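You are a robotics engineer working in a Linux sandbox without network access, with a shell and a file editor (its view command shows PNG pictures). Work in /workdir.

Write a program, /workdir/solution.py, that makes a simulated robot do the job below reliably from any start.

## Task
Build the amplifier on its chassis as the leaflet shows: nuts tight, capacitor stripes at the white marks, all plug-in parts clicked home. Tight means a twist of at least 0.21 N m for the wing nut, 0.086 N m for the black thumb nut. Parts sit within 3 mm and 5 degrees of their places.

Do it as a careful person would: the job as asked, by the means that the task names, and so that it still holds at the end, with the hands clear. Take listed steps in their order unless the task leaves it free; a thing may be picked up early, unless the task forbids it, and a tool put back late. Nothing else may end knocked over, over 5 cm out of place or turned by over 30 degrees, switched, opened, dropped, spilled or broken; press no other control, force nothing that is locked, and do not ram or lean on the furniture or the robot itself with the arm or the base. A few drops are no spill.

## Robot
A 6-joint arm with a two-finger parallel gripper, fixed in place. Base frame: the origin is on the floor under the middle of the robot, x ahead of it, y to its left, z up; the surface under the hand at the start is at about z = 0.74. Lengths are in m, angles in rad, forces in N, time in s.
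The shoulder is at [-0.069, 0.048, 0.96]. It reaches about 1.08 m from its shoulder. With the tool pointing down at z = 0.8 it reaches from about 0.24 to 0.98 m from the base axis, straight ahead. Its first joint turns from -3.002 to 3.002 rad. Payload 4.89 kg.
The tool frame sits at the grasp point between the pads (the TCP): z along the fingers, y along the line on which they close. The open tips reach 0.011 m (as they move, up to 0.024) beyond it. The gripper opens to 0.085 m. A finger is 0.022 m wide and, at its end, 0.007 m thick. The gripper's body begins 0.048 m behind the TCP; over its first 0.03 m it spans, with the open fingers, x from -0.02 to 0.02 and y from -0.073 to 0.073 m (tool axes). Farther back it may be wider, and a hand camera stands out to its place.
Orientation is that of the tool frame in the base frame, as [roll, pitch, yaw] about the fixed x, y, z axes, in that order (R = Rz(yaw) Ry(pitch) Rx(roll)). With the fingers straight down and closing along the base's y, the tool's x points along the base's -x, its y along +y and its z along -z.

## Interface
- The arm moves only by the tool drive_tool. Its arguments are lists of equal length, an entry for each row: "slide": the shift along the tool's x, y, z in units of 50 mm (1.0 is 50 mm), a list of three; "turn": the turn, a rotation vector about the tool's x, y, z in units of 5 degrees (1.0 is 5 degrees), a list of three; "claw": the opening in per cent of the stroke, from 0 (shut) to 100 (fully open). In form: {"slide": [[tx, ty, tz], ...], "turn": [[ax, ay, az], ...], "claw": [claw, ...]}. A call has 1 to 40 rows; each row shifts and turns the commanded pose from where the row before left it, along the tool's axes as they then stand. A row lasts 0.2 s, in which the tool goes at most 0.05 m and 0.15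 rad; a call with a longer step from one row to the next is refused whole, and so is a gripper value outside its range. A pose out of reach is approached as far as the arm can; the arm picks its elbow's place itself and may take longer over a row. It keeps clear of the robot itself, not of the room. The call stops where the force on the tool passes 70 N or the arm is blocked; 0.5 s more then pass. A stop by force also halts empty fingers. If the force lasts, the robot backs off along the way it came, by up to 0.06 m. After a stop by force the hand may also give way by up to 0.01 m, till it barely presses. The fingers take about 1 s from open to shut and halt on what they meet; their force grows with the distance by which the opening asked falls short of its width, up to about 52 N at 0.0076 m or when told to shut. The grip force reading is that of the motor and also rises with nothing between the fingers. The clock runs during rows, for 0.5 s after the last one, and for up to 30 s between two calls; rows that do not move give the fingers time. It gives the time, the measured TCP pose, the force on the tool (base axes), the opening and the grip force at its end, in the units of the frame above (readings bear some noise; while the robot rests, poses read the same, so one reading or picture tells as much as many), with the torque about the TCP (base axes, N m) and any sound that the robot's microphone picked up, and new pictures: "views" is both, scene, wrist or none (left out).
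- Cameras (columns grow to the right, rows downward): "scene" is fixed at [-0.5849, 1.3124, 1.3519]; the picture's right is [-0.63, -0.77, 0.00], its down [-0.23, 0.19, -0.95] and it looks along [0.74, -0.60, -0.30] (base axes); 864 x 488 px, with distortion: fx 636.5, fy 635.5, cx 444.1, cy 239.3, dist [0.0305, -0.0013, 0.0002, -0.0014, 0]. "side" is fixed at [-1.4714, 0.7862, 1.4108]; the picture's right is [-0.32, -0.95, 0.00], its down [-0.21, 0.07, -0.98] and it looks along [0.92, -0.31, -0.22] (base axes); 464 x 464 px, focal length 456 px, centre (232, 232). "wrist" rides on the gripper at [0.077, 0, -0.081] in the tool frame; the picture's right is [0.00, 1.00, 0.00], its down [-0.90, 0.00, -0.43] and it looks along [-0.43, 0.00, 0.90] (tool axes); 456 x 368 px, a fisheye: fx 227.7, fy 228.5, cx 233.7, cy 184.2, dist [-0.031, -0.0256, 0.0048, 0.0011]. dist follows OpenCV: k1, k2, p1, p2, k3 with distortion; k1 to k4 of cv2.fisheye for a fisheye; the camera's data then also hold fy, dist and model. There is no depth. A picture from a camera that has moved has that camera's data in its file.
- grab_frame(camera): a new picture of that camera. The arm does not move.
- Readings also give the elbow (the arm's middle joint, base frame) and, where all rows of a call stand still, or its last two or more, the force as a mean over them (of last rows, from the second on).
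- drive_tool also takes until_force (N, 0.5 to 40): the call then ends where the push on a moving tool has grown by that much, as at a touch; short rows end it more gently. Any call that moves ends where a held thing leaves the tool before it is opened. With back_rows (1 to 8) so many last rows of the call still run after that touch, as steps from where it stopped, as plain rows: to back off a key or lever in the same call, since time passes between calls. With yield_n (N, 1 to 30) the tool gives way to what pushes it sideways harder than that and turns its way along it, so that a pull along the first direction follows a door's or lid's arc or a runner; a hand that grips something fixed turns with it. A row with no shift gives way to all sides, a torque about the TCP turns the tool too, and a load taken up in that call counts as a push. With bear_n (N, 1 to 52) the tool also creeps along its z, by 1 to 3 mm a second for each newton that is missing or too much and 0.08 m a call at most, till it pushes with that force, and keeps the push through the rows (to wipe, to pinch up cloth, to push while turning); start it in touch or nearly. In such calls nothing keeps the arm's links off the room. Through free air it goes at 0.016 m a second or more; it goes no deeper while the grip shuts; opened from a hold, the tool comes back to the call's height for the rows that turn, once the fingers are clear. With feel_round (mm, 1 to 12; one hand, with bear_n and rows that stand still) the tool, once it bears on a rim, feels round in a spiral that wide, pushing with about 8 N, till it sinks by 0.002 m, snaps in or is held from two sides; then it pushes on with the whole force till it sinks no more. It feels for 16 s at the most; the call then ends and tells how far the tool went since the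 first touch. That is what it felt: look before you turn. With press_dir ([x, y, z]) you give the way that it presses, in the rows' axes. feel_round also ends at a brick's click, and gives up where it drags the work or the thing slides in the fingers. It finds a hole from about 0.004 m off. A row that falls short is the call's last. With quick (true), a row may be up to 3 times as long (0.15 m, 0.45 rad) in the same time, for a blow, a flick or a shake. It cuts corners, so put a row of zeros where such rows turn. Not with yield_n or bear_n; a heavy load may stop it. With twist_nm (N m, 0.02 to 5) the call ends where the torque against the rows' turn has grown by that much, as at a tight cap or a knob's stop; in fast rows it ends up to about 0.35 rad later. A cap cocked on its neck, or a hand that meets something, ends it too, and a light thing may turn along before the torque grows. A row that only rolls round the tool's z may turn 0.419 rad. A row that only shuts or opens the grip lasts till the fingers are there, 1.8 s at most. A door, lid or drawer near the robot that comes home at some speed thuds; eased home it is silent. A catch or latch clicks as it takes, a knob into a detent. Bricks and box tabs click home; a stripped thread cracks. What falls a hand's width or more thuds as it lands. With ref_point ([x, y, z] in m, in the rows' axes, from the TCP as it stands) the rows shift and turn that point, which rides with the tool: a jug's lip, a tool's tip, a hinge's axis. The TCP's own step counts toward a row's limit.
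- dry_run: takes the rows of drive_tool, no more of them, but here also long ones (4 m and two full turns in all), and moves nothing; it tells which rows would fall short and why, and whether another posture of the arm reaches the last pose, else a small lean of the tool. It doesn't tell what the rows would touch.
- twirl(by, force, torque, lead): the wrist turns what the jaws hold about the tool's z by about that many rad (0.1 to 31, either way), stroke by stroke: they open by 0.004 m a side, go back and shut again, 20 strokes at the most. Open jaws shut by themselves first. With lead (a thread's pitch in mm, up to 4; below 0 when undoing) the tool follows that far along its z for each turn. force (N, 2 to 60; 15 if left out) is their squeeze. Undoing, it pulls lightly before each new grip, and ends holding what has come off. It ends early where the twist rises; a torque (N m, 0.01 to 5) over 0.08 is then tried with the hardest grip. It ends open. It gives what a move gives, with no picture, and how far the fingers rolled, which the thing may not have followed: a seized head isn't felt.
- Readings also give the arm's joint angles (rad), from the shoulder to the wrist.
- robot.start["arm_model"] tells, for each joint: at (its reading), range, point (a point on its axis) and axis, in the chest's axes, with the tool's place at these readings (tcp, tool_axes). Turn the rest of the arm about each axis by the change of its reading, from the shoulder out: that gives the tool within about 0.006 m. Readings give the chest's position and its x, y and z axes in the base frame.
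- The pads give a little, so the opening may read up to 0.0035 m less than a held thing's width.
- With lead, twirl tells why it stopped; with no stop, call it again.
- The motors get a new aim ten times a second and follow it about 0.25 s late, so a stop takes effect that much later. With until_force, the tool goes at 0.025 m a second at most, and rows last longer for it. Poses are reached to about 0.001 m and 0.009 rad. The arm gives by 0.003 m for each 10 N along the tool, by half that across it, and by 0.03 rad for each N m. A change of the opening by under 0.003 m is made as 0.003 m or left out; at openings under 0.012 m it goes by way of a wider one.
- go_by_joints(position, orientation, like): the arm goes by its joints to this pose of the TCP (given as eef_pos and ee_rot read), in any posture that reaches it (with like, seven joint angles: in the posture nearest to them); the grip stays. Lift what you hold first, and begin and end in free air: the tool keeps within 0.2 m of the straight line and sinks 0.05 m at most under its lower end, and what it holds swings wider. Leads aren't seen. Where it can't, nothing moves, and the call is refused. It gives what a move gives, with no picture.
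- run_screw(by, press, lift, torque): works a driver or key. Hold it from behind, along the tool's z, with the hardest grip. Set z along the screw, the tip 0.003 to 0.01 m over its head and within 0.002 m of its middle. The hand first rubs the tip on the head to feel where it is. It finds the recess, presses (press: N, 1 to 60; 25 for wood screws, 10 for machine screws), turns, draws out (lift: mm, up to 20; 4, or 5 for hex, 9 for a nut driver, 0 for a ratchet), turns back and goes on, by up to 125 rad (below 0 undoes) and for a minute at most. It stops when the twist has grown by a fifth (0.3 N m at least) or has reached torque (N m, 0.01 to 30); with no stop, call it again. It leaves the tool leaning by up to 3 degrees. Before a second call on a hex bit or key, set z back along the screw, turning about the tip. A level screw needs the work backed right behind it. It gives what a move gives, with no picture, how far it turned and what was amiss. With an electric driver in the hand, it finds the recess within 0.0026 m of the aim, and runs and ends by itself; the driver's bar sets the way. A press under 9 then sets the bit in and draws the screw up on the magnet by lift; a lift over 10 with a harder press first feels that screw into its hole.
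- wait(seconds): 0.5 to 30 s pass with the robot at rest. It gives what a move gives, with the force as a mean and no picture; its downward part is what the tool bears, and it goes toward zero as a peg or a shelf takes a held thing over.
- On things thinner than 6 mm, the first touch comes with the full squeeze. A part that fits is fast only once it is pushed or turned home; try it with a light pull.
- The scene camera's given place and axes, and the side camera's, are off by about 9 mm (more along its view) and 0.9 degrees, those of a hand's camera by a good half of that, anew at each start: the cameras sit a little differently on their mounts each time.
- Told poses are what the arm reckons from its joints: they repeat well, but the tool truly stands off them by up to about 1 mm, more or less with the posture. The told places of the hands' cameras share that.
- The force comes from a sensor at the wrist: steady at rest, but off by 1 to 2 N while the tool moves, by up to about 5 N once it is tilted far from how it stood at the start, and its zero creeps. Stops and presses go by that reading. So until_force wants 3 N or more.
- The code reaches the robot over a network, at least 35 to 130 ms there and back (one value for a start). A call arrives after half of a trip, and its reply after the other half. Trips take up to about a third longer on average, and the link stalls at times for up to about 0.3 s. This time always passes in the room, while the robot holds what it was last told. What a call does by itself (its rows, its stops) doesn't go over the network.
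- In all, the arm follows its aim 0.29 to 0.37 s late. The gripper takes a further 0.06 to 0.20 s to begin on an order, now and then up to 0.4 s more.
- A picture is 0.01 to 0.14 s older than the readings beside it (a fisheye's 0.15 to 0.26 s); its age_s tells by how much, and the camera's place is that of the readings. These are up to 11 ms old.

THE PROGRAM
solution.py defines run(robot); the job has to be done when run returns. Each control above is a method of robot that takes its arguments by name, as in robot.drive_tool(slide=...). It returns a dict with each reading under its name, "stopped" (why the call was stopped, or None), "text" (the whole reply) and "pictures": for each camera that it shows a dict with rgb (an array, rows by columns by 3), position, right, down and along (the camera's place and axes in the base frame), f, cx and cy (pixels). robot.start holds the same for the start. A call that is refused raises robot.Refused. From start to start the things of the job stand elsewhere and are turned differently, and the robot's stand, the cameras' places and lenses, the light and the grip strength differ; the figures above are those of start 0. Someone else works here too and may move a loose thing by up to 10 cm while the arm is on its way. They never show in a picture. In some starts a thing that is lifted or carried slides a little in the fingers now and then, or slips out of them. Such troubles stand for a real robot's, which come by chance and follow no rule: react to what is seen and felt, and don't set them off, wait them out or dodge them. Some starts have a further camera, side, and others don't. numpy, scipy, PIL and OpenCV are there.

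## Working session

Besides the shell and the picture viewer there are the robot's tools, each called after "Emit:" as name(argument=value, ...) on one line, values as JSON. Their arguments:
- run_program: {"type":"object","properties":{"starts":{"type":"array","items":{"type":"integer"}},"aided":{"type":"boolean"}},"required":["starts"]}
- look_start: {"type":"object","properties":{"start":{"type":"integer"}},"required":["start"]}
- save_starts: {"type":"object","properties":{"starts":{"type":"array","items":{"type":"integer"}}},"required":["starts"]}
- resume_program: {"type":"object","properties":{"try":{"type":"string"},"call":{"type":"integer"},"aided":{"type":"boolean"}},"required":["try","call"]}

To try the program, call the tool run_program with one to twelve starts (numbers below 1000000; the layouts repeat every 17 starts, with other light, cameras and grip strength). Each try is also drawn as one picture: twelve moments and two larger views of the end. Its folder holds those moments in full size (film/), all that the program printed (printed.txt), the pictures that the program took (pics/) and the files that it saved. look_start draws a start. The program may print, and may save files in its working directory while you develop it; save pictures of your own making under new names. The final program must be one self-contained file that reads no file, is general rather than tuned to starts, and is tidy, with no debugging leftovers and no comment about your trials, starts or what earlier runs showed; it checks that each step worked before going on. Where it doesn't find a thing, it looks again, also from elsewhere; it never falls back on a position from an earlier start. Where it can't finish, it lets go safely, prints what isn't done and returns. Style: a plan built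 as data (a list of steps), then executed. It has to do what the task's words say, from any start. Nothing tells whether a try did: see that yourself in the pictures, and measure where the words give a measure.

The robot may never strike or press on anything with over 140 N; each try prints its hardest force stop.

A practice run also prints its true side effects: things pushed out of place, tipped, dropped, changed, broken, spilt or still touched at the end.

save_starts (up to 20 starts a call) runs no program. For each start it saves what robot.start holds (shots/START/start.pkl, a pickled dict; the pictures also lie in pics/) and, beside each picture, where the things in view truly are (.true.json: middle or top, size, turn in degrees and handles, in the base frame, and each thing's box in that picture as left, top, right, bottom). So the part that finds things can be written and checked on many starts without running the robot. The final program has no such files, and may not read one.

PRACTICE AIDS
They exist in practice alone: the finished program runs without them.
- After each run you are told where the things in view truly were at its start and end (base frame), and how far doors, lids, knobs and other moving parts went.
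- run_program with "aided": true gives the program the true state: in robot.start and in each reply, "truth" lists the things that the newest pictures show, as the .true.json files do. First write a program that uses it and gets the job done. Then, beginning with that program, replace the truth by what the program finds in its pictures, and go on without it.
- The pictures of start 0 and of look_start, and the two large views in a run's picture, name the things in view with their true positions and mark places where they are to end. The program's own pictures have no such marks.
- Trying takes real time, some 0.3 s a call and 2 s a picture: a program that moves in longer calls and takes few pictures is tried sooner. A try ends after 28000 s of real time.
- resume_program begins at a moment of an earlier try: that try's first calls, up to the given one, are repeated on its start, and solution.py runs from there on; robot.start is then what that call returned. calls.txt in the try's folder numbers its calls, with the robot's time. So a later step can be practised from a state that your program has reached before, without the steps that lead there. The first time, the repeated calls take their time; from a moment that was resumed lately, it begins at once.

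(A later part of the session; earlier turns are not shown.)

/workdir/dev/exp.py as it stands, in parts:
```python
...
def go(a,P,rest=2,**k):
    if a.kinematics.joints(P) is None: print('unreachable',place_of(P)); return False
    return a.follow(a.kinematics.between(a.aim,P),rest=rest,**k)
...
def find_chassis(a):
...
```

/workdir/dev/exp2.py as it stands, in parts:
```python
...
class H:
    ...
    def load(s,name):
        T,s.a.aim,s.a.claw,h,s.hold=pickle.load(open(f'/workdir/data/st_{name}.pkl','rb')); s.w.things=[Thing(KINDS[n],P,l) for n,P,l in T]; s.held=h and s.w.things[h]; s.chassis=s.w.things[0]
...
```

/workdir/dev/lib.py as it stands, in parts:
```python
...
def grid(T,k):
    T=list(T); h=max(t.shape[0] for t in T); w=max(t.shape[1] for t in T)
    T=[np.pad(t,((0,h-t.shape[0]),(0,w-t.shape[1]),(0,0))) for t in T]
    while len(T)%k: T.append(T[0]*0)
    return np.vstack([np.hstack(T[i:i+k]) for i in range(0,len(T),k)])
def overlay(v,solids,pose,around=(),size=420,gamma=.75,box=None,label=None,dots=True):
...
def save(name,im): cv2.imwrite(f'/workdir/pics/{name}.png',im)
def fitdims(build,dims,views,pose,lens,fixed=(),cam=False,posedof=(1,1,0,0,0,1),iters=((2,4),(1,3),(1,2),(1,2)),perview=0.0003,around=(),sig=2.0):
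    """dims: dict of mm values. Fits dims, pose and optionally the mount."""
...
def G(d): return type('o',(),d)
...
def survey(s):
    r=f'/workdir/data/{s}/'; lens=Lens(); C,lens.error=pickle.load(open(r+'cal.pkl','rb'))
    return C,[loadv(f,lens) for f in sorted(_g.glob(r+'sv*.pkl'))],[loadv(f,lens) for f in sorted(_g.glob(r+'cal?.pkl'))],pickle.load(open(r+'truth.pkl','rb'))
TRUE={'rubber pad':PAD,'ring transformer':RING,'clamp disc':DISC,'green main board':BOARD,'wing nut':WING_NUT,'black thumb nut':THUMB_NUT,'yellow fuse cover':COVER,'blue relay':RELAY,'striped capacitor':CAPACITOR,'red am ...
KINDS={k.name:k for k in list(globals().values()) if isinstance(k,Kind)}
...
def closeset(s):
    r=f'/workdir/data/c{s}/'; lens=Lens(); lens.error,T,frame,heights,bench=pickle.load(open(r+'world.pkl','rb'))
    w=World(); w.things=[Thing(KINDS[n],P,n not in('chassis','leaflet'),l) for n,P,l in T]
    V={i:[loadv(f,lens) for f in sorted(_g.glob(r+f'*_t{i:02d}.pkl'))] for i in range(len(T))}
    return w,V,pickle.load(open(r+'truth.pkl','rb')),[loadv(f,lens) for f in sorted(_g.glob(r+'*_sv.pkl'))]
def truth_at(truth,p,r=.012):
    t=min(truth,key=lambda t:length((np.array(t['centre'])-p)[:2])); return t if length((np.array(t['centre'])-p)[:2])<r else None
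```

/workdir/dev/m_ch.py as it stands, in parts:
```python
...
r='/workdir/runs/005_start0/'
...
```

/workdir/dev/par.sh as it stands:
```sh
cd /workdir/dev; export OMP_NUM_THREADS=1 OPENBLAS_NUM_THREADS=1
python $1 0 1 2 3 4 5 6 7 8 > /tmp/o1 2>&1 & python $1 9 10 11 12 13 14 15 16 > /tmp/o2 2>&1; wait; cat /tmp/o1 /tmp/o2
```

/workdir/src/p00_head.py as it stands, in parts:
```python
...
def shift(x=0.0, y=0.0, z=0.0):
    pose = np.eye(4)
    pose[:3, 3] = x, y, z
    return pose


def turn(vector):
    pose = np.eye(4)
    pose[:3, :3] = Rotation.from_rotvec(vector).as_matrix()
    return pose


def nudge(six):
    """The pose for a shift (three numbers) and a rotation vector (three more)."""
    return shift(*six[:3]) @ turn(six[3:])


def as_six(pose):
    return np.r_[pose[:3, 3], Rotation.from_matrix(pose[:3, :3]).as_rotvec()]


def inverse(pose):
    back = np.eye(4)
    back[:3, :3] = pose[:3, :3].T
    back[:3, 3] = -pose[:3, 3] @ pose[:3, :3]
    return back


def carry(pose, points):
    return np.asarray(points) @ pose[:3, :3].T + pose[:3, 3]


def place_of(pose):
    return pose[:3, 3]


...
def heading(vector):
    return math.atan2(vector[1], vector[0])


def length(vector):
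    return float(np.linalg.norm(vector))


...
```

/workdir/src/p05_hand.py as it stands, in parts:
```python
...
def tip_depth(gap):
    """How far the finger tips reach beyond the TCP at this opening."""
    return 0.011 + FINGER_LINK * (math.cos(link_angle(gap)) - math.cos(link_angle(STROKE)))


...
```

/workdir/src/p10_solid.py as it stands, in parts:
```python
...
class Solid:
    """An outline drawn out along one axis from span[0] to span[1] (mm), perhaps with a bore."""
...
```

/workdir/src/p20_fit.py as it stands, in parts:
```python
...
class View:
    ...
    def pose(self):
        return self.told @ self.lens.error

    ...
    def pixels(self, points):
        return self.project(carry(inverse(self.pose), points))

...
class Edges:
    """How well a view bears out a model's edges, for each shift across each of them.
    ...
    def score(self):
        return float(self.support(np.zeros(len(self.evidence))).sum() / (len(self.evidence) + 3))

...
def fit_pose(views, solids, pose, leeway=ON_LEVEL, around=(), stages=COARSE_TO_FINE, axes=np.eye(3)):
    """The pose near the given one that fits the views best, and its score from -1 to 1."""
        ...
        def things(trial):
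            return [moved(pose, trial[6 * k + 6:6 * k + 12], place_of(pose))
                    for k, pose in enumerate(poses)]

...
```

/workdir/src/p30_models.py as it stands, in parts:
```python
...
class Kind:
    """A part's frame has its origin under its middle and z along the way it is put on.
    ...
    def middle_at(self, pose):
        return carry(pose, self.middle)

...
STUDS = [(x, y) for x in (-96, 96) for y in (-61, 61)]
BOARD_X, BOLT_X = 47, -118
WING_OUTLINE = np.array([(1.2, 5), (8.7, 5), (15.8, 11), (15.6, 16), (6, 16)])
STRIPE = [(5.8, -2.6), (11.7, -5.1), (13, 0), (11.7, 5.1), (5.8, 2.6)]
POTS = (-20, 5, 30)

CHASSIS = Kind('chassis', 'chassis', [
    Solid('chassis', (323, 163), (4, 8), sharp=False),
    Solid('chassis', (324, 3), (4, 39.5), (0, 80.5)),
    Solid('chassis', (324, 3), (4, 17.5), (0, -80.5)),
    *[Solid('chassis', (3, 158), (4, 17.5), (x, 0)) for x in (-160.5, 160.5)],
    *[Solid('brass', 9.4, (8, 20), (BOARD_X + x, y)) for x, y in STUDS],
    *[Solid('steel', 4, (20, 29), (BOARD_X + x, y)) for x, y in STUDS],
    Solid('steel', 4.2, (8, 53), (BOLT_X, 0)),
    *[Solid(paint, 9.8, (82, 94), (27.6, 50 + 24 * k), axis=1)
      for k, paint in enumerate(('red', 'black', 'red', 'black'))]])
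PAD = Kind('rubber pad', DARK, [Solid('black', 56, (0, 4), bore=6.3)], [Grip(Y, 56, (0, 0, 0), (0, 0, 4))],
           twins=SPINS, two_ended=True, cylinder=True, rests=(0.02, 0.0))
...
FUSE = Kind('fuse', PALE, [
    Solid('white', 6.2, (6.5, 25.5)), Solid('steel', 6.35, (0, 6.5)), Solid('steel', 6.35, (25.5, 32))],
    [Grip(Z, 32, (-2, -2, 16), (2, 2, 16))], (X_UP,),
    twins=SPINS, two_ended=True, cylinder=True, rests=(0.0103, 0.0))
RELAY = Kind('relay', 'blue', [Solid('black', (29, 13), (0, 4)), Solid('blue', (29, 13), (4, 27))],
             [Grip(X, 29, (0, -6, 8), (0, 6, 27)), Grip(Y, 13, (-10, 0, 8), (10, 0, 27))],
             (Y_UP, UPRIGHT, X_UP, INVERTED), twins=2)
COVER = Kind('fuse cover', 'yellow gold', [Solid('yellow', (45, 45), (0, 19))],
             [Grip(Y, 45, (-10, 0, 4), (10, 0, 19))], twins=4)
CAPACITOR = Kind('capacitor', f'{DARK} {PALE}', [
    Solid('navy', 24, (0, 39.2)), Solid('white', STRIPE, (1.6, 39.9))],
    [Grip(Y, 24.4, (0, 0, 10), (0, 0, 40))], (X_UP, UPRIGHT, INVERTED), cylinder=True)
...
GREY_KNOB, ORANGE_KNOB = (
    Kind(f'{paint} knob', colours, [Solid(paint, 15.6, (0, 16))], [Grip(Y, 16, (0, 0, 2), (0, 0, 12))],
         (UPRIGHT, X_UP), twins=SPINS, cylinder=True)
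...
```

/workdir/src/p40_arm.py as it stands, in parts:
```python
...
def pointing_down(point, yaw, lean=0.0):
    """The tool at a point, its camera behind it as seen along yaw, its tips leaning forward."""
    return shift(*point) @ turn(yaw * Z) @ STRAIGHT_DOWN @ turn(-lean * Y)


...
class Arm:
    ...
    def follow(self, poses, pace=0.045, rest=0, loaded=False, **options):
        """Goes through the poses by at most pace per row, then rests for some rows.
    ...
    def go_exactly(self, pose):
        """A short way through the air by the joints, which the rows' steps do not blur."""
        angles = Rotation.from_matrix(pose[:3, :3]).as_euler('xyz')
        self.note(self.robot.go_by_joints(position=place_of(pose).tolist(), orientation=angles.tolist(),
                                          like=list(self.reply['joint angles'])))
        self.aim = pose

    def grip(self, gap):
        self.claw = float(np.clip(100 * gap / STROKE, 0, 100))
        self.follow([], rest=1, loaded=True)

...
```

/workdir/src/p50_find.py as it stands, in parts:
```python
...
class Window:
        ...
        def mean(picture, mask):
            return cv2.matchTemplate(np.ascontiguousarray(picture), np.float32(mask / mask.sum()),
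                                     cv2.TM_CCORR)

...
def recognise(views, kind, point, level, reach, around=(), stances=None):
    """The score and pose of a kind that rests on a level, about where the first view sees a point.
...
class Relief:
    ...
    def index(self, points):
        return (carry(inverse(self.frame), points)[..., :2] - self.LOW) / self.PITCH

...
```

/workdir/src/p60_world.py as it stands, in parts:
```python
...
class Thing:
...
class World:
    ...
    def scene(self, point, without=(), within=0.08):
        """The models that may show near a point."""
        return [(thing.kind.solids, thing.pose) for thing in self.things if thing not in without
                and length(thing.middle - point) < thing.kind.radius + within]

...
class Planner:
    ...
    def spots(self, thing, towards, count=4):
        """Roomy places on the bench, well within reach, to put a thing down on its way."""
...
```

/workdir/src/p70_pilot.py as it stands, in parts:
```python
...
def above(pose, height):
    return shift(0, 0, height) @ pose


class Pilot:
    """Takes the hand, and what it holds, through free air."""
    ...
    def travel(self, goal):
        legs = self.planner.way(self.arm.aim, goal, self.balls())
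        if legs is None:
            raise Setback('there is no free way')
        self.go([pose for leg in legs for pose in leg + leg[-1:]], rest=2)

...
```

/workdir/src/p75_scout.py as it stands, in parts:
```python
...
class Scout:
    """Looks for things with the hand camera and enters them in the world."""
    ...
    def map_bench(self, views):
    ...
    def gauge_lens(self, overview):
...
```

```bash
cd /workdir/dev; cat > t_id.py <<'E'
from lib import *
out=[]
for s in [int(a)+17 for a in sys.argv[1:]]:
    w,V,truth,SV=closeset(s)
    for i,t in enumerate(w.things):
        if not V[i]: continue
        views=V[i]; n=int(views[0].name[:3]); tr=truth_at(truth,t.middle)
        if tr and any(u['name']==tr['name'] and u['n']>=17 and u['n']<=n+2 and length(np.array(u['centre'])-tr['centre'])<.11 for u in truth): tr=dict(tr,name='MOVED')
        around=w.scene(t.middle,[t]); R=[]; t0=time.time()
        for kind in (SMALL if t.kind in SMALL else [t.kind]):
            for lev in kind.rests:
                for k,st in enumerate(kind.stances):
                    l,P=recognise(views,kind,t.middle,.74+lev,.008,around,[st])
                    P2,f=fit_pose(views,kind.solids,P,around=around)
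                    R.append((kind.name,lev,k,l,f,P2))
        out.append((s,i,t.kind.name,tr,R,time.time()-t0))
pickle.dump(out,open(f'/tmp/id{sys.argv[1]}.pkl','wb'))
E
time sh par.sh t_id.py; cat > t.py <<'E'
from lib import *
O=pickle.load(open('/tmp/id0.pkl','rb'))+pickle.load(open('/tmp/id9.pkl','rb'))
import collections
D=collections.defaultdict(list)
for s,i,kn,tr,R,dt in O:
    k=tr and TRUE.get(tr['name']); R=sorted(R,key=lambda r:-(r[3]+r[4])); b=R[0]
    name=k.name if k else (tr['name'] if tr else 'none') if not(kn=='orange knob' and b[0]==kn and b[3]>.5) else 'orange knob'
    if not k and kn=='grey knob' and b[0]==kn and b[3]>.5: name='grey knob'
    err=length((KINDS[b[0]].middle_at(b[5])-tr['centre'])[:2])*1e3 if tr else 0
    D[name].append(f"{s}:{'' if b[0]==name else b[0][:6]+'!'}{b[2] or ''}{'L' if b[1]!=KINDS[b[0]].rests[0] else ''} {b[3]*100:.0f}/{b[4]*100:.0f}"+(f"({R[1][3]*100:.0f}/{R[1][4]*100:.0f})" if len(R)>1 and R[1][3]+R[1][4]>b[3]+b[4]-.25 else '')+(f' e{err:.0f}' if err>1.8 else ''))
for k,v in D.items(): print(k,' | '.join(v))
print(max(o[5] for o in O))
E
python t.py
```

```text
main board 17: 59/40 | 18: 51/37 e3 | 19: 66/47 | 20: 62/41 | 21: 57/61 | 22: 63/41 | 23: 51/64 | 24: 64/52 | 25: 67/41 | 26: 67/55 | 27: 47/31 | 28: 64/64 | 29: 58/45 e2 | 30: 63/39 e2 | 31: 49/24 | 32: 52/58 | 33: 53/43
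rubber pad 17: 62/20 | 18: 66/28 e2 | 19: 59/63 | 20: 65/57 | 21: 67/77 | 22: 65/20 | 23: 63/73 | 24: 65/49 | 25: 54/15(36/8) | 26: 63/63 | 27: 57/11 | 28: 57/59 | 29: 63/40 e2 | 30: 65/64 e2 | 31: 63/6 | 32: 59/47 | 33: 60/58
clamp disc 17: 59/29 | 18: 65/42 e2 | 19: 62/43 | 20: 65/59 | 21: 64/61 | 22: 65/34 | 23: 62/54 | 24: 61/38 | 25: 65/35 | 26: 65/65 | 27: 66/36 | 28: 66/66 | 29: 68/69 e2 | 30: 62/52 e2 | 31: 67/55 | 32: 62/55 | 33: 64/61
ring transformer 17: 61/34 | 18: 62/57 | 20: 62/61 | 21: 65/68 | 22: 63/54 | 23: 64/69 | 24: 63/57 | 25: 62/49 | 26: 62/68 | 27: 59/54 | 28: 65/59 | 29: 64/75 | 30: 66/50 e2 | 31: 62/46 | 32: 64/49 | 33: 61/67
fuse cover 17: 70/47 e2 | 18: 63/56 e2 | 19: 67/78 | 20: 68/52 | 21: 60/72 | 22: 68/44 | 23: 64/25 | 24: 69/71 | 25: 60/43 | 26: 66/65 | 27: 65/40 | 28: 65/68 | 29: 65/70 e2 | 30: 63/65 e3 | 31: 65/37 e2 | 32: 57/46 | 33: 67/71
control board 17: 43/41 | 18: 43/31 e2 | 19: 42/35 | 20: 46/38 | 21: 41/39 | 22: 46/40 | 23: 40/47 | 24: 43/32 | 25: 45/31 | 26: 45/44 | 27: 46/29 | 28: 39/40 | 29: 47/35 | 30: 49/42 | 31: 44/26 | 32: 41/38 | 33: 44/40
amplifier card 17: 62/39 | 17: 62/21 | 18: 55/37 | 19: 52/28 | 19: 60/40 | 20: 61/34 | 20: 59/28 | 21: 55/-22 e2 | 21: 54/28 | 22: 54/19 | 22: 52/28 | 23: 58/57 | 23: 62/60 | 24: 55/31 | 24: 56/47 | 25: 40/-55(26/-50) e2 | 25: 58/36 | 26: 58/2 | 26: 59/22 | 27: 58/38 | 27: 61/29 | 28: 61/26 | 28: 63/37 | 29: 59/37 e2 | 29: 59/53 e2 | 30: 52/31 e3 | 30: 56/21 e2 | 31: 60/43 | 31: 54/6 | 32: 54/27 | 33: 54/34 | 33: 54/41
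capacitor 17: 62/41 | 17: 57/22 | 18: 59/37 e2 | 18: 55/50 e2 | 19:1 54/43(50/32) | 19: 58/46 | 20: 61/27 | 20: 59/15 | 22: 57/54 | 22: 62/54 | 23: 55/69 | 23: 54/66 | 24: 62/62 | 24: 55/64 | 25: 56/64 | 25: 57/57 | 26: 57/54 | 26: 59/63 | 27: 60/50 | 27: 58/60 | 28: 58/55 | 28: 58/32 | 29: 59/70 | 29: 54/48 | 30: 63/42 | 30: 55/28 e2 | 31: 59/34 | 31: 50/54 | 32: 60/59 | 32: 60/60 | 33: 63/37 | 33: 55/42
orange knob 17: 70/24 | 18: 70/20 | 19: 70/16 | 20: 66/9(62/1) | 21: 70/27 | 22: 70/22 | 23: 70/29 | 24: 70/20 | 25: 69/39 | 26: 71/23 | 27: 69/25 | 28: 71/19 | 29: 70/26 | 30: 63/15 | 30: 61/12 | 31: 69/13 | 32: 70/22 | 33: 69/53
thumb nut 17: 65/55 | 17: 68/55 | 18: 66/53 e2 | 18: 68/51 | 19: 68/63 | 19: 66/55 | 20: 55/47 | 20: 66/46 | 21: 64/60 | 21: 65/69 | 22: 69/62 | 22: 56/65 | 23: 66/58 | 23: 67/67 | 24: 64/49 | 24: 59/59 | 25: 67/60 | 25: 59/56 | 26: 60/68 | 26: 57/52 | 27: 64/48 | 27: 57/48 | 28: 68/63 | 28: 54/55 | 29: 66/62 e2 | 29: 52/55 | 30: 60/41 | 30:1 65/68 e2 | 31: 60/29 | 31:1 69/60 | 32: 68/64 | 32: 53/57 | 33: 62/64
grey knob 17: 60/26(54/9) | 17: 58/24(54/17) | 18: 56/28 e3 | 18: 57/25 e3 | 19: 57/23(54/5) | 19: 55/28(53/7) | 20: 59/23 | 20: 67/45(61/34) | 21: 65/43 | 21: 60/42 | 22: 57/33 | 22: 63/29 | 23: 60/41 | 23: 63/40(62/36) | 24: 57/24 | 24: 59/31 | 25: 63/34(59/15) | 25: 62/33 | 26: 66/43 | 26: 55/32 | 27: 62/32 | 27: 60/34 | 28: 61/34(59/13) | 28: 59/25(56/8) | 29: 61/33 e2 | 29: 59/34 | 30: 58/38 e2 | 30: 63/33 e2 | 31: 60/32 | 31: 63/31(60/18) | 32: 58/37 | 32: 59/41 | 33: 57/36(54/19) | 33: 58/27
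fuse 17: 63/15 | 17: 59/21 | 18: 58/38 e3 | 18: 60/18 e3 | 19: 59/24 | 19: 55/24 | 20: 54/19 | 20: 52/20 | 21: 54/34 | 21: 54/28 | 22: 56/13 | 22: 51/13 | 23: 57/12 | 23: 56/6 | 24: 57/31 | 24: 51/4 | 25: 59/9 | 25: 59/12 | 26: 57/30 | 26: 58/15 | 27: 57/12 | 27: 55/12 | 28: 54/30 | 28: 55/7 | 29: 56/33 e2 | 29: 55/5 | 30: 60/15 e2 | 30: 59/31 | 31: 60/7 | 31: 60/-0 | 32: 57/7 | 32: 52/15 | 33: 52/33 | 33: 53/31
none 17:thumb ! 35/13(31/12) | 17:thumb !2 19/17(20/9) | 17:thumb !2 45/1(43/1) | 18:thumb !2 33/18(37/3) | 18:thumb ! 29/6 | 19:thumb !2 40/-1(42/-11) | 19:thumb !1 47/6(42/4) | 19:thumb ! 39/-42(32/-54) | 19:thumb ! 33/-52(28/-57) | 20:thumb ! 41/4(33/6) | 20:thumb ! 22/19(19/19) | 20:wing n!1 19/-31(18/-41) | 21:thumb !2 46/27(45/19) | 21:thumb !1 46/25(52/18) | 21:fuse!L 10/-42(9/-50) | 21:fuse!L 8/-76(7/-75) | 22:thumb !2 31/18(29/9) | 22:thumb ! 37/-41(18/-31) | 23:thumb !1 23/13(33/3) | 23:fuse!L 23/4(45/-34) | 24:thumb !2 29/-29(31/-40) | 24:fuse!L 30/-0(39/-14) | 25:thumb ! 31/4(30/-18) | 25:thumb ! 36/-24(25/-18) | 26:thumb ! 36/5(32/6) | 26:relay!3 19/-33(19/-38) | 26:fuse!L 27/17(24/9) | 27:thumb ! 23/-27(25/-46) | 27:thumb !1 18/27(19/26) | 27:thumb ! 50/1 | 28:thumb !2 36/-13(37/-15) | 28:thumb ! 49/-18(45/-23) | 29:thumb !2 29/7(32/-4) | 29:wing n! 18/-28(17/-42) | 30:thumb ! 36/30(36/8) | 30:fuse!L 10/-29(9/-37) | 31:thumb !2 38/6(40/3) | 31:thumb !2 18/19(19/18) | 31:thumb !2 47/-7(45/-9) | 31:thumb !2 30/16 | 32:thumb ! 36/15(32/5) | 32:wing n!2 23/-46(21/-45) | 33:thumb ! 34/10(31/6) | 33:fuse! 42/-32 | 33:thumb ! 36/-42(13/-29)
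wing nut 17: 61/29 e2 | 18: 56/23 | 19: 54/16 | 20: 62/24 | 21: 60/51 | 22: 52/13 | 23: 59/47 | 24: 55/24 | 25: 51/22 | 26: 63/54 | 27: 53/26 | 28:1 34/20 | 29: 59/30 e2 | 30: 61/41 e2 | 31: 57/24 e2 | 32: 54/29 | 33: 49/17
relay 17: 55/17 | 18: 59/29(44/33) e2 | 19: 50/50 | 20: 61/45 | 21: 62/58 | 22: 59/28 | 23: 62/42 | 24: 48/50 | 25: 52/41 | 26: 54/50 | 27: 59/35 | 28: 57/44 | 29: 49/54 e2 | 30: 57/64 | 31: 62/19 | 32: 59/45 | 33: 60/47
MOVED 18:amplif! 30/-23 e3 | 19:ring t! 38/-22 | 21:capaci!1 58/40(57/31) | 21:capaci!1 57/51(54/34) | 27:thumb ! 35/-24(32/-25) e19 | 32:amplif! 18/-75(14/-82) e13 | 33:thumb !1 32/-10(30/-14)
1.3064022064208984
real	2m10.611s
user	4m6.036s
sys	0m0.402s
```

```bash
cd /workdir/dev; cat > t2.py <<'E'
from lib import *
O=pickle.load(open('/tmp/id0.pkl','rb'))+pickle.load(open('/tmp/id9.pkl','rb'))
out=[]
for s in [int(a)+17 for a in sys.argv[1:]]:
    w,V,truth,SV=closeset(s); L=[]
    for s2,i,kn,tr,R,dt in O:
        k=tr and TRUE.get(tr['name'])
        if s2!=s or not k: continue
        b=max(R,key=lambda r:r[3]+r[4]); t=w.things[i]; around=w.scene(t.middle,[t]); P=b[5]
        P2,f2=fit_pose(V[i],k.solids,P,(.01,.01,.003,1e-6,1e-6,.3),around)
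        S=[fit_pose([v],k.solids,P,around=around) for v in V[i][:2]]
        d=k.middle_at(S[0][0])-k.middle_at(S[1][0])
        L.append((s,k.name,b[4],f2,(P2[2,3]-P[2,3])*1e3,S[0][1],S[1][1],length(d)*1e3,*(k.middle_at(P2)-tr['centre'])[:2]*1e3))
    A=np.array([l[2:] for l in L]); print(s,'chassis z',round((w.things[0].pose[2,3]-.74)*1e3,2),'tilt',as_six(turn(-heading(w.things[0].pose[:3,0])*Z)@w.things[0].pose)[3:5]*1e3,'median',np.median(A,0).round(2),'sd',A.std(0)[[2,6,7]].round(2)); out+=L
pickle.dump(out,open(f'/tmp/z{sys.argv[1]}.pkl','wb'))
E
sh par.sh t2.py; python - <<'E'
import pickle,numpy as np
L=pickle.load(open('/tmp/z0.pkl','rb'))+pickle.load(open('/tmp/z9.pkl','rb'))
m={s:np.median([l[4] for l in L if l[0]==s]) for s in range(17,34)}
for k in sorted({l[1] for l in L}):
    A=np.array([(l[2],l[3],l[4]-m[l[0]],l[5],l[6],l[7]) for l in L if l[1]==k]); print(f'{k:18s}',np.median(A,0).round(2),A[:,2].std().round(2), np.sort(A[:,3])[:3].round(2))
E
```

```text
17 chassis z -0.9 tilt [-4.1918 -1.6347] median [ 0.29  0.41 -0.65  0.5   0.39  0.85 -0.43 -0.7 ] sd [0.6  0.39 0.41]
18 chassis z -1.08 tilt [-3.5078 -0.7018] median [ 0.37  0.44 -0.84  0.52  0.37  0.95  0.49 -1.83] sd [0.55 0.61 0.51]
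19 chassis z -0.08 tilt [-3.8767 -0.5857] median [ 0.42  0.44  0.24  0.56  0.33  0.72  0.5  -0.45] sd [0.37 0.4  0.36]
20 chassis z -0.65 tilt [-1.3605  2.0187] median [ 0.38  0.37 -0.15  0.54  0.47  0.92  0.12 -0.58] sd [0.7  0.5  0.56]
21 chassis z -0.11 tilt [-1.7895  0.2478] median [ 0.55  0.56 -0.16  0.64  0.47  0.47 -0.43  0.77] sd [1.14 0.31 0.24]
22 chassis z -0.82 tilt [-0.37  -0.372] median [ 0.33  0.53 -0.74  0.57  0.36  0.7   0.76 -0.27] sd [0.46 0.27 0.32]
23 chassis z -0.02 tilt [0.0287 1.0061] median [ 0.55  0.62 -0.28  0.64  0.51  0.47  0.57  0.48] sd [0.8  0.34 0.6 ]
24 chassis z -0.29 tilt [-1.829  -0.5076] median [ 0.48  0.48 -0.4   0.52  0.45  0.71 -0.34  0.1 ] sd [0.39 0.35 0.37]
25 chassis z -1.29 tilt [-3.0367  0.2588] median [ 0.39  0.52 -0.94  0.47  0.41  0.98 -0.05  0.48] sd [1.07 0.34 0.41]
26 chassis z -0.23 tilt [-1.3312  0.6386] median [ 0.53  0.54 -0.05  0.57  0.51  0.45 -0.07 -0.7 ] sd [0.53 0.29 0.37]
27 chassis z -1.28 tilt [-3.0268 -1.6286] median [ 0.34  0.46 -0.94  0.53  0.21  0.74 -0.16 -0.79] sd [0.6  0.33 0.22]
28 chassis z -0.18 tilt [-0.7527 -0.9511] median [ 0.4   0.56 -0.26  0.58  0.44  0.61  0.46 -0.71] sd [0.61 0.33 0.29]
29 chassis z -0.91 tilt [-5.3066 -0.7444] median [ 0.46  0.54 -0.62  0.61  0.41  0.58  0.34 -1.58] sd [0.65 0.85 0.4 ]
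30 chassis z 0.35 tilt [-1.8538 -1.109 ] median [ 0.41  0.51  0.49  0.66  0.43  0.72  1.82 -0.76] sd [0.52 0.39 0.57]
31 chassis z -1.26 tilt [-4.4234  2.9608] median [ 0.3   0.39 -0.86  0.44  0.28  0.86 -0.2  -0.3 ] sd [0.65 0.35 0.52]
32 chassis z -0.59 tilt [-2.2822 -0.5189] median [ 0.46  0.6  -0.5   0.59  0.45  0.65 -0.2   0.06] sd [0.45 0.31 0.36]
33 chassis z 0.06 tilt [-1.1953  0.6221] median [ 0.42  0.48  0.33  0.55  0.48  0.52  0.05 -0.45] sd [0.83 0.37 0.39]
amplifier card     [0.31 0.35 0.45 0.55 0.23 0.59] 0.97 [-0.1   0.01  0.07]
capacitor          [0.52 0.59 0.75 0.68 0.69 0.74] 0.35 [0.3  0.52 0.52]
clamp disc         [0.54 0.6  0.01 0.62 0.53 0.57] 0.16 [0.48 0.54 0.56]
control board      [0.38 0.41 0.11 0.47 0.35 0.52] 0.3 [0.39 0.41 0.42]
fuse               [ 0.15  0.26 -0.64  0.37  0.12  1.36] 0.33 [0.17 0.18 0.2 ]
fuse cover         [ 0.56  0.7  -0.52  0.77  0.54  0.8 ] 0.24 [0.56 0.64 0.66]
grey knob          [ 0.33  0.35 -0.46  0.48  0.15  0.61] 0.63 [0.32 0.36 0.36]
main board         [0.43 0.55 0.19 0.57 0.54 0.59] 0.27 [0.32 0.42 0.45]
orange knob        [ 0.22  0.19 -0.58  0.44  0.07  0.71] 0.87 [0.4  0.42 0.42]
relay              [ 0.45  0.57 -0.59  0.66  0.41  0.92] 0.2 [0.36 0.39 0.41]
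ring transformer   [0.57 0.65 0.02 0.75 0.49 0.86] 0.22 [0.58 0.64 0.67]
rubber pad         [ 0.49  0.66 -0.26  0.59  0.61  0.61] 0.24 [0.33 0.34 0.45]
thumb nut          [0.57 0.63 0.25 0.65 0.63 0.52] 0.26 [0.39 0.43 0.5 ]
wing nut           [0.24 0.31 0.04 0.38 0.32 0.74] 0.27 [0.01 0.04 0.12]
```

```bash
cd /workdir/dev; cat > t.py <<'E'
from lib import *
O=pickle.load(open('/tmp/id0.pkl','rb'))+pickle.load(open('/tmp/id9.pkl','rb'))
T=[]
for name,ss in (('white ceramic fuse',(21,26)),('grey ribbed knob',(21,26)),('orange knob',(26,33)),('wing nut',(26,28)),('red amplifier card',(23,25))):
    for s in ss:
        w,V,truth,SV=closeset(s)
        c=[o for o in O if o[0]==s and ((o[3] and o[3]['name']==name) or (o[2]==name and max(r[3] for r in o[4])>.6))][-1]
        b=max(c[4],key=lambda r:r[3]+r[4]); t=w.things[c[1]]
        for v in V[c[1]][:2]: T.append(overlay(v,KINDS[b[0]].solids,b[5],w.scene(t.middle,[t]),size=300,label=str(s)))
save('a',grid(T,4))
E
python t.py; cat m_ch.py | head -30
```

```text
from lib import *
import glob
r='/workdir/runs/005_start0/'
lens=Lens(); lens.error=pickle.load(open('board0.pkl','rb'))[2]
V=[loadv(f,lens) for f in sorted(glob.glob(r+'c_*.pkl'))]
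def hexa(d): return [(d/2/np.cos(np.pi/6)*np.cos(a),d/2/np.cos(np.pi/6)*np.sin(a)) for a in np.arange(6)*np.pi/3+HEX]
HEX=0
def build(**d):
    g=G(d)
    S=[Solid('chassis',(g.L-1,g.W-1),(0,g.t),sharp=False),Solid('chassis',(g.L,g.W),(0,g.h),bore=(g.L-2*g.w,g.W-2*g.w)),Solid('chassis',(g.L,g.w),(0,g.H),(0,g.W/2-g.w/2))]
    for sx in(-1,1):
        for sy in(-1,1):
            at=(g.bx+sx*g.hx,g.by+sy*g.hy)
            S+=[Solid('brass',g.sd,(g.t,g.sh),at),Solid('steel',g.pd if sx!=sy else g.qd,(g.sh,g.ph if sx!=sy else g.qh),at)]
    S+=[Solid('steel',g.bd,(g.t,g.bh),(g.tx,g.ty))]
    S+=[Solid(c,g.ud,(g.W/2,g.uy),(g.uz,g.ux+k*g.us),axis=1) for k,c in enumerate(('red','black','red','black'))]
    return S
dims=dict(L=330,W=165,t=3,h=14,w=2,H=40,bx=48,by=0,hx=96,hy=61,sd=10.5,sh=16,pd=4,qd=4,ph=26,qh=22,bd=4,bh=54,tx=-118,ty=0,ud=9,uy=96,uz=27,ux=53,us=24)
pose=shift(.51,.47,.74)@turn(-45*DEG*Z)@shift(-.08,-.0035)
dims,pose,off=fitdims(build,dims,V,pose,lens,iters=((4,4),(3,4),(2,4),(2,3),(1.5,3),(1,3),(1,3),(1,2)),sig=3,fixed=('hx','hy'))
pickle.dump((dims,pose),open('ch0.pkl','wb'))
k=[i for i,v in enumerate(V) if v.name in('c_t0','c_t2','c_1','c_14')]
save('a',grid([overlay(V[i],build(**dims),shift(*off[i])@pose,size=800) for i in k],2))
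```

View /workdir/pics/a.png

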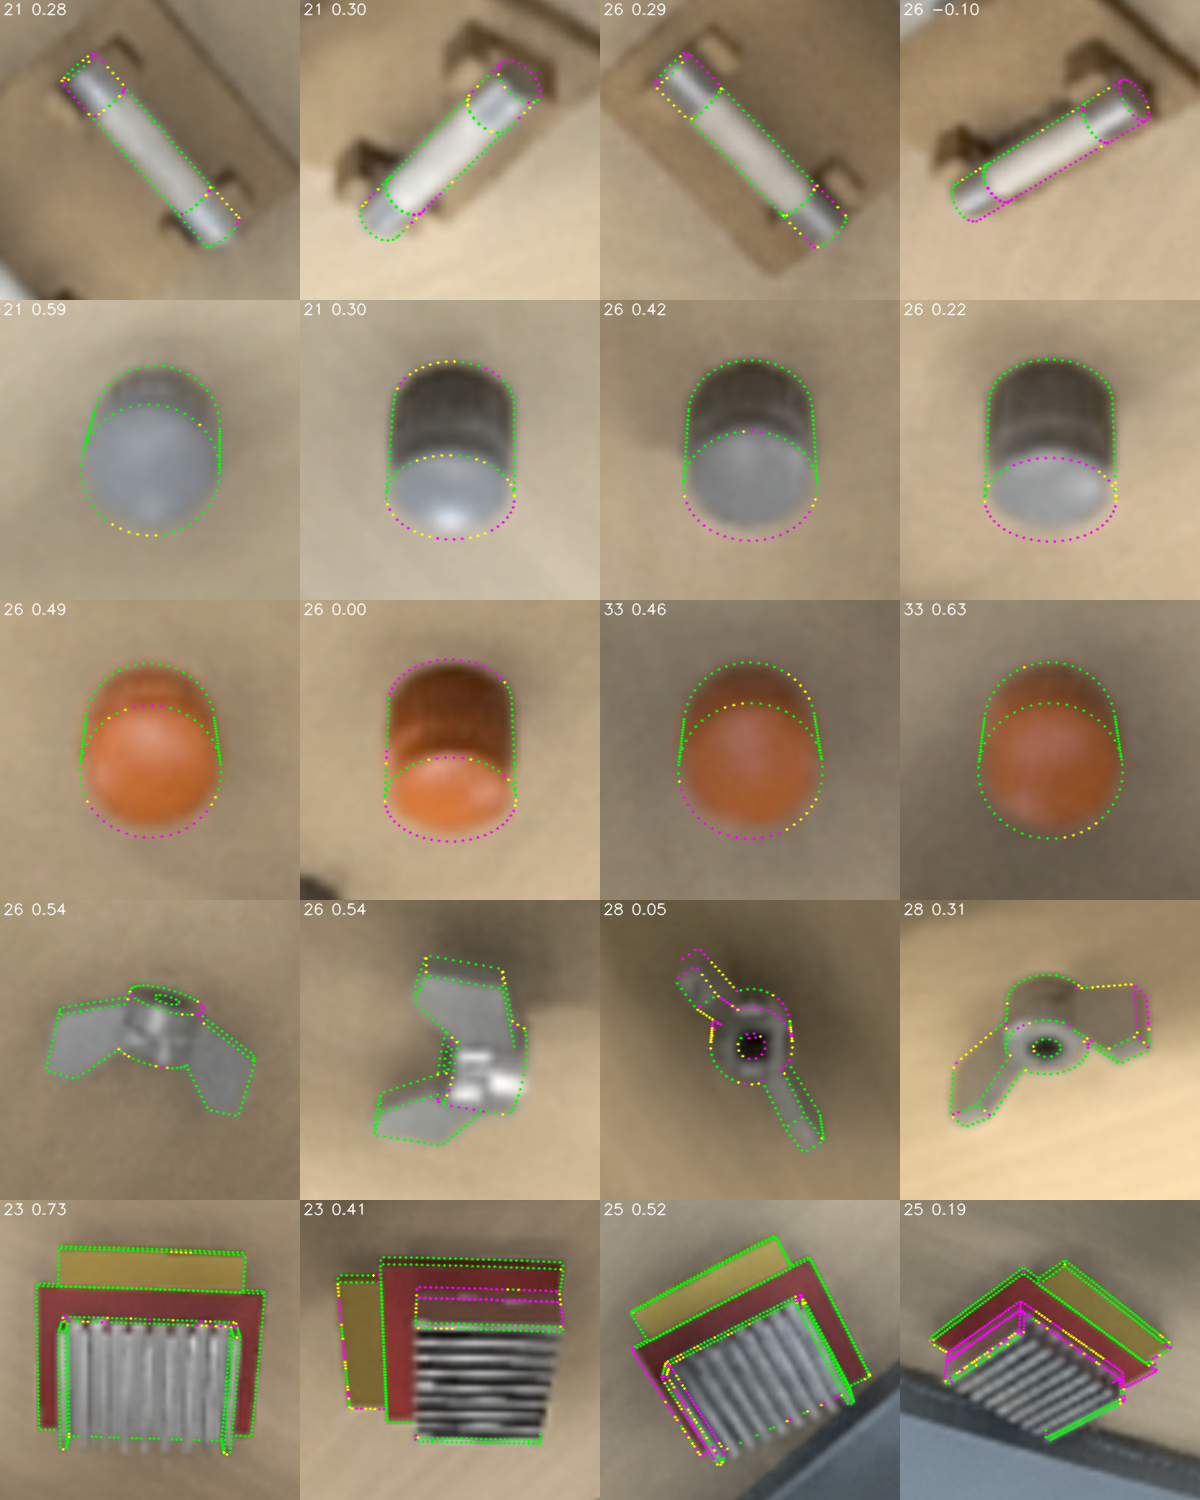

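```bash
cd /workdir/dev; cat > m_all.py <<'E'
from lib import *
import io,contextlib
O=pickle.load(open('/tmp/id0.pkl','rb'))+pickle.load(open('/tmp/id9.pkl','rb'))
def knob(p): return lambda **d:(lambda g:[Solid(p,g.d,(0,g.h1)),Solid(p,g.d2,(g.h1,g.h))])(G(d))
def fuse(**d): g=G(d); return [Solid('white',g.d,(16-g.c,16+g.c),(g.up,0)),Solid('steel',g.e,(16-g.L,16-g.c),(g.up,0)),Solid('steel',g.e,(16+g.c,16+g.L),(g.up,0))]
def relay(**d): g=G(d); return [Solid('black',(g.a,g.b),(0,g.h1),(0,g.up)),Solid('blue',(g.a,g.b),(g.h1,g.h),(0,g.up))]
def cover(**d): g=G(d); return [Solid('yellow',(g.a,g.a),(g.z,g.h))]
def cap(**d): g=G(d); return [Solid('navy',g.d,(0,g.h),(g.up,0)),Solid('white',[(g.r0,-g.w0),(g.r1,-g.w1),(g.r2,0),(g.r1,g.w1),(g.r0,g.w0)],(g.z0,g.z1),(g.up,0))]
def thumb(**d): g=G(d); return [Solid('black',g.d0,(0,g.h0),(g.up,0),bore=4.3),Solid('black',g.d1,(g.h0,g.h1),(g.up,0)),Solid('black',g.d2,(g.h1,g.h2),(g.up,0),bore=4.3)]
def pad(p,b): return lambda **d:(lambda g:[Solid(p,g.d,(g.z,g.h),bore=g.b)])(G(d))
J={'grey knob':(knob('grey'),dict(d=15.6,h1=11,d2=14,h=15.8)),'orange knob':(knob('orange'),dict(d=15.6,h1=11,d2=14,h=15.8)),
 'fuse':(fuse,dict(d=6.2,c=9.5,e=6.35,L=16,up=-.5)),'relay':(relay,dict(a=29,b=13,h1=4,h=27,up=0)),'fuse cover':(cover,dict(a=45,z=0,h=19)),
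 'capacitor':(cap,dict(d=24,h=39.2,r0=5.8,w0=2.6,r1=11.7,w1=5.1,r2=13,z0=1.6,z1=39.9,up=.5)),'thumb nut':(thumb,dict(d0=8.8,h0=8.4,d1=15.2,h1=18.6,d2=13.2,h2=20,up=0)),
 'rubber pad':(pad('black',6.3),dict(d=56,z=0,h=4,b=6.3)),'clamp disc':(pad('steel',6.3),dict(d=48,z=0,h=4,b=6.2))}
for kn in sys.argv[1:]:
    kn=kn.replace('_',' '); R=[]
    for s in range(17,34):
        w,V,truth,SV=closeset(s); dz=w.things[0].pose[2,3]-.74
        for o in O:
            b=max(o[4],key=lambda r:r[3]+r[4])
            if o[0]!=s or b[0]!=kn or b[2]!=0 or b[3]<.5 or b[3]+b[4]<.6 or (o[3] and o[3]['name']=='MOVED'): continue
            t=w.things[o[1]]; P=shift(0,0,dz)@b[5]
            with contextlib.redirect_stdout(io.StringIO()): d,P2,off=fitdims(J[kn][0],J[kn][1],V[o[1]],P,V[o[1]][0].lens,around=w.scene(t.middle,[t]),perview=.00015,sig=1.,iters=((1,3),(1,2),(1,2)))
            R.append(list(d.values())+[np.mean([Edges(v,J[kn][0](**d),shift(*f)@P2).score() for v,f in zip(V[o[1]],off)])])
    R=np.array(R); print(kn,len(R),', '.join(f'{k}={m:.2f}±{sd:.2f}' for k,m,sd in zip([*J[kn][1],'score'],np.median(R,0),R.std(0))),flush=True)
E
export OMP_NUM_THREADS=1; (python m_all.py grey_knob orange_knob fuse relay fuse_cover > /tmp/o1 2>&1 & python m_all.py capacitor thumb_nut rubber_pad clamp_disc > /tmp/o2 2>&1; wait; cat /tmp/o1 /tmp/o2)
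cat > m_ch2.py <<'E'
from lib import *
import io,contextlib
def build(**d):
    g=G(d)
    return [Solid('chassis',(g.L-1,g.W-1),(g.z,g.t),sharp=False),Solid('chassis',(g.L,g.w),(g.z,g.H),(0,g.W/2-g.w/2)),Solid('chassis',(g.L,g.w),(g.z,g.h),(0,-g.W/2+g.w/2)),
    *[Solid('chassis',(g.w,g.W-2*g.w),(g.z,g.h),(x*(g.L-g.w)/2,0)) for x in (-1,1)],
    *[Solid('brass',g.sd,(g.t,g.sh),(g.bx+x,g.by+y)) for x,y in STUDS],*[Solid('steel',g.pd,(g.sh,g.ph),(g.bx+x,g.by+y)) for x,y in STUDS],
    Solid('steel',g.bd,(g.t,g.bh),(g.tx,g.ty)),*[Solid(p,g.ud,(g.W/2,g.uy),(g.uz,g.ux+24*k),axis=1) for k,p in enumerate(('red','black','red','black'))]]
D=dict(L=324,W=164,z=4,t=8,h=17.5,w=3,H=39.5,bx=47,by=0,sd=9.4,sh=20,pd=4,ph=29,bd=4.2,bh=53,tx=-118,ty=0,ud=9.8,uy=94,uz=27.6,ux=50)
R=[]
for s in [int(a)+17 for a in sys.argv[1:]]:
    w,V,truth,SV=closeset(s); C=w.things[0].pose; P=shift(*place_of(C))@turn(heading(C[:3,0])*Z); lens=SV[0].lens; m0=as_six(lens.error)
    with contextlib.redirect_stdout(io.StringIO()): d,P2,off=fitdims(build,D,SV[-6:],P,lens,cam=True,fixed=('sh',),posedof=(1,1,1,0,0,1),perview=.0002,sig=1.,iters=((1,3),(1,2),(1,2)))
    R.append(list(d.values())+[(P2[2,3]-C[2,3])*1e3,*(as_six(lens.error)-m0)*1e3])
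pickle.dump((list(D),R),open(f'/tmp/ch{sys.argv[1]}.pkl','wb'))
E
sh par.sh m_ch2.py; python - <<'E'
import pickle,numpy as np
N,R=pickle.load(open('/tmp/ch0.pkl','rb')); R=np.array(R+pickle.load(open('/tmp/ch9.pkl','rb'))[1])
print(', '.join(f'{k}={m:.2f}±{sd:.2f}' for k,m,sd in zip(N+['dz','mx','my','mz','rx','ry','rz'],np.median(R,0),R.std(0))))
E
```

```text
grey knob 33 d=15.57±0.18, h1=10.49±0.47, d2=14.34±0.11, h=14.97±0.42, score=0.62±0.09
orange knob 18 d=15.56±0.15, h1=10.58±0.42, d2=14.40±0.17, h=15.01±0.32, score=0.64±0.15
fuse 31 d=5.68±0.24, c=9.29±0.15, e=5.36±0.59, L=15.95±0.18, up=0.06±0.42, score=0.39±0.08
relay 14 a=28.40±0.16, b=12.05±0.23, h1=3.52±0.17, h=26.23±0.20, up=0.15±0.35, score=0.82±0.05
fuse cover 17 a=44.80±0.14, z=0.03±0.48, h=18.63±0.39, score=0.73±0.07
capacitor 31 d=23.87±0.17, h=38.94±0.27, r0=5.29±0.38, w0=2.53±0.11, r1=11.63±0.27, w1=5.04±0.09, r2=12.31±0.45, z0=1.54±0.21, z1=39.76±0.38, up=1.13±0.34, score=0.66±0.17
thumb nut 31 d0=8.94±0.16, h0=8.29±0.22, d1=15.09±0.18, h1=18.70±0.26, d2=13.61±0.34, h2=19.81±0.17, up=0.44±0.35, score=0.67±0.07
rubber pad 17 d=55.68±0.15, z=0.22±0.28, h=3.97±0.31, b=6.24±0.18, score=0.71±0.06
clamp disc 17 d=47.78±0.12, z=0.23±0.24, h=4.31±0.27, b=5.78±0.12, score=0.63±0.08
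L=323.79±0.16, W=164.39±0.13, z=4.26±0.95, t=8.41±0.14, h=17.19±0.12, w=2.94±0.07, H=38.62±0.22, bx=46.92±0.09, by=-0.12±0.04, sd=9.32±0.04, sh=20.00±0.00, pd=3.52±0.08, ph=27.23±0.44, bd=5.55±1.08, bh=52.96±0.46, tx=-116.87±1.15, ty=0.00±0.38, ud=9.35±0.16, uy=93.77±0.09, uz=27.93±0.13, ux=49.90±0.12, dz=0.55±0.27, mx=0.34±0.38, my=0.22±0.17, mz=-0.35±0.28, rx=0.59±0.61, ry=-1.77±1.50, rz=-0.16±2.75
```

```bash
cd /workdir/dev; cat > t.py <<'E'
from lib import *
T=[]
for s in (23,27):
    w,V,truth,SV=closeset(s); C=w.things[0].pose
    for v in (SV[-4],SV[-3]):
        c=v.pixels(carry(C,[-.118,0,.03])); T.append(overlay(v,CHASSIS.solids,C,size=380,box=(c,45)))
    v=SV[-5]; c=v.pixels(carry(C,[.143,.061,.024])); T.append(overlay(v,CHASSIS.solids,C,size=380,box=(c,30)))
save('a',grid(T,3))
E
python t.py
```

```text
(no output)
```

View /workdir/pics/a.png

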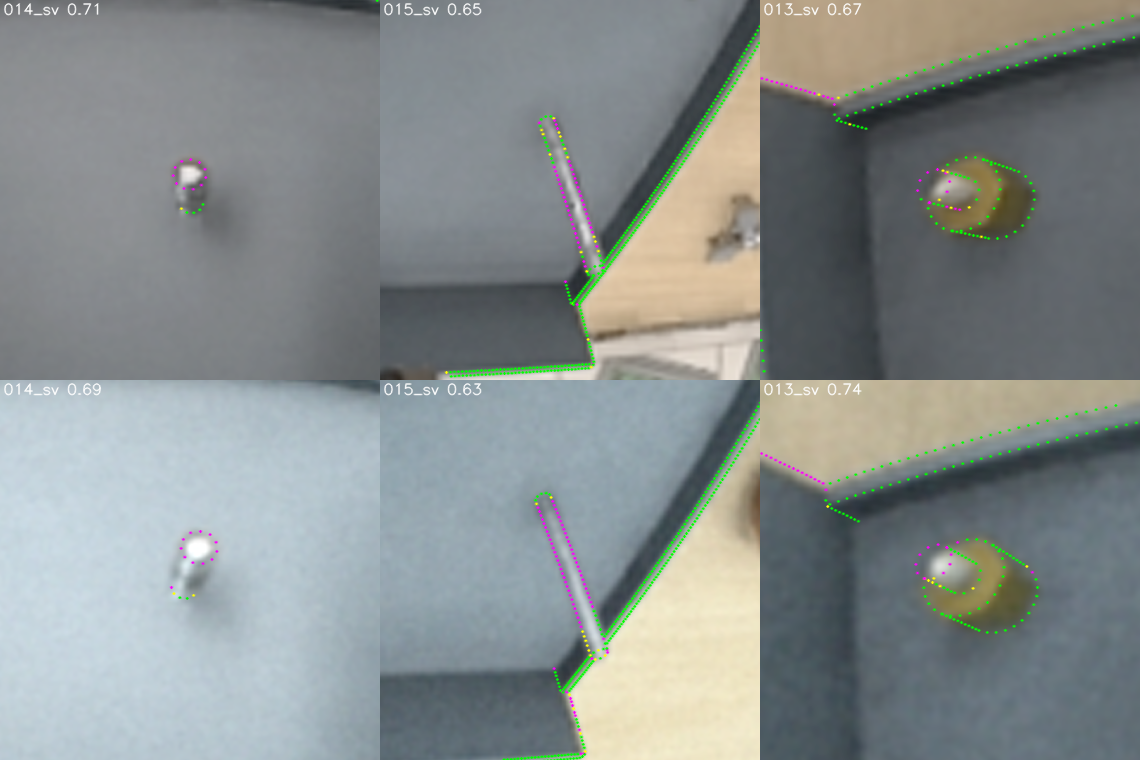

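```bash
cd /workdir; python - <<'E'
p='src/p30_models.py'; s=open(p).read()
a=s.index("CHASSIS = Kind("); b=s.index("PAD = Kind(")
s=s[:a]+'''CHASSIS = Kind('chassis', 'chassis', [
    Solid('chassis', (323, 163), (4, 8.2), sharp=False),
    Solid('chassis', (323.8, 3), (4, 38.7), (0, 80.7)),
    Solid('chassis', (323.8, 3), (4, 17.2), (0, -80.7)),
    *[Solid('chassis', (3, 158.4), (4, 17.2), (x, 0)) for x in (-160.4, 160.4)],
    *[Solid('brass', 9.3, (8, 20), (BOARD_X + x, y)) for x, y in STUDS],
    *[Solid('steel', 3.5, (20, 27.5), (BOARD_X + x, y)) for x, y in STUDS],
    Solid('steel', 3.2, (8, 53), (BOLT_X, 0)),
    *[Solid(paint, 9.4, (82.2, 93.8), (27.9, 50 + 24 * k), axis=1)
      for k, paint in enumerate(('red', 'black', 'red', 'black'))]])
'''+s[b:]
s=s.replace("[Solid(paint, 15.6, (0, 16))]","[Solid(paint, 15.6, (0, 10.4)), Solid(paint, 14.4, (10.4, 14.9))]")
s=s.replace("Solid('white', 6.2, (6.5, 25.5)), Solid('steel', 6.35, (0, 6.5)), Solid('steel', 6.35, (25.5, 32))]","Solid('white', 5.8, (6.7, 25.3)), Solid('steel', 6.2, (0, 6.7)), Solid('steel', 6.2, (25.3, 32))]")
s=s.replace("rests=(0.0103, 0.0)","rests=(0.01, 0.0)")
s=s.replace("[Solid('black', (29, 13), (0, 4)), Solid('blue', (29, 13), (4, 27))]","[Solid('black', (28.8, 12.8), (0, 3.5)), Solid('blue', (28.3, 12), (3.5, 26.3))]")
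s=s.replace("Solid('yellow', (45, 45), (0, 19))","Solid('yellow', (44.8, 44.8), (0, 18.4))")
s=s.replace("STRIPE = [(5.8, -2.6), (11.7, -5.1), (13, 0), (11.7, 5.1), (5.8, 2.6)]","STRIPE = [(5.5, -2.55), (11.6, -5.05), (12.5, 0), (11.6, 5.05), (5.5, 2.55)]")
s=s.replace("Solid('navy', 24, (0, 39.2)), Solid('white', STRIPE, (1.6, 39.9))]","Solid('navy', 23.9, (0, 39)), Solid('navy', 25, (4, 4.01), sharp=False),\n    Solid('white', STRIPE, (1.5, 39.8))]")
open(p,'w').write(s)
E
cat > dev/touch.py <<'E'
from exp import *
def run(robot):
    pilot=Pilot(robot); a=pilot.arm; sc=Scout(pilot,{}); n=[0]
    pilot.go([above(a.aim,max(0,HIGH-a.aim[2,3]))]); ov=sc.find_chassis(); views=sc.survey(SURVEY,.33)+[ov]; sc.map_bench(views); sc.gauge_lens(ov); sc.map_bench(views)
    C=sc.chassis.pose; yaw=heading(C[:3,1]); out=[f'chassis z {(C[2,3]-.74)*1e3:.2f} tilt {(as_six(turn(-heading(C[:3,0])*Z)@C)[3:5]*1e3).round(1)}']
    a.grip(0); E=[]; E2=[]
    pts=[(carry(C,[x,y,0])[:2],.008) for x,y in ((.05,-.04),(.05,.04),(-.07,0))]
    dummy=Thing(PAD,shift(0,0,0))
    for q in ((-.35,-.1),(.4,-.1)):
        dummy.pose=shift(*carry(C,[*q,0])); pts.append((next(pilot.planner.spots(dummy,dummy.middle))[0],0))
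    for p,h in pts:
        T=pointing_down([*p,.74+h+tip_depth(0)],yaw); pilot.travel(above(T,.04))
        for k in range(3):
            G_=above(T,.006-.001*k)@shift(*np.random.uniform(-.001,.001,2),0); a.go_exactly(G_); e=as_six(inverse(G_)@a.pose); E.append(e)
            a.go_exactly(G_@nudge(-e)); E2.append(as_six(inverse(G_)@a.pose))
        a.follow([],rest=3); f0=a.force[2]
        for k in range(9):
            a.follow([above(a.aim,-.001)],rest=3,loaded=True)
            if a.force[2]-f0>2.5: break
        out.append(f'{h*1e3:.0f}: {(a.pose[2,3]-T[2,3])*1e3:.2f}'); a.follow([above(a.pose,.04)],rest=1)
    print(' | '.join(out),'| exact rms',(np.sqrt(np.mean(np.square(E),0))*1e3).round(2),'mean',(np.mean(E,0)*1e3).round(1),'corrected',(np.sqrt(np.mean(np.square(E2),0))*1e3).round(2))
E
cat > solution.py <<'E'
import sys; sys.path.insert(0,'/workdir/dev')
from touch import run
E
cd dev; python -c "import touch"
```

```text
(no output)
```

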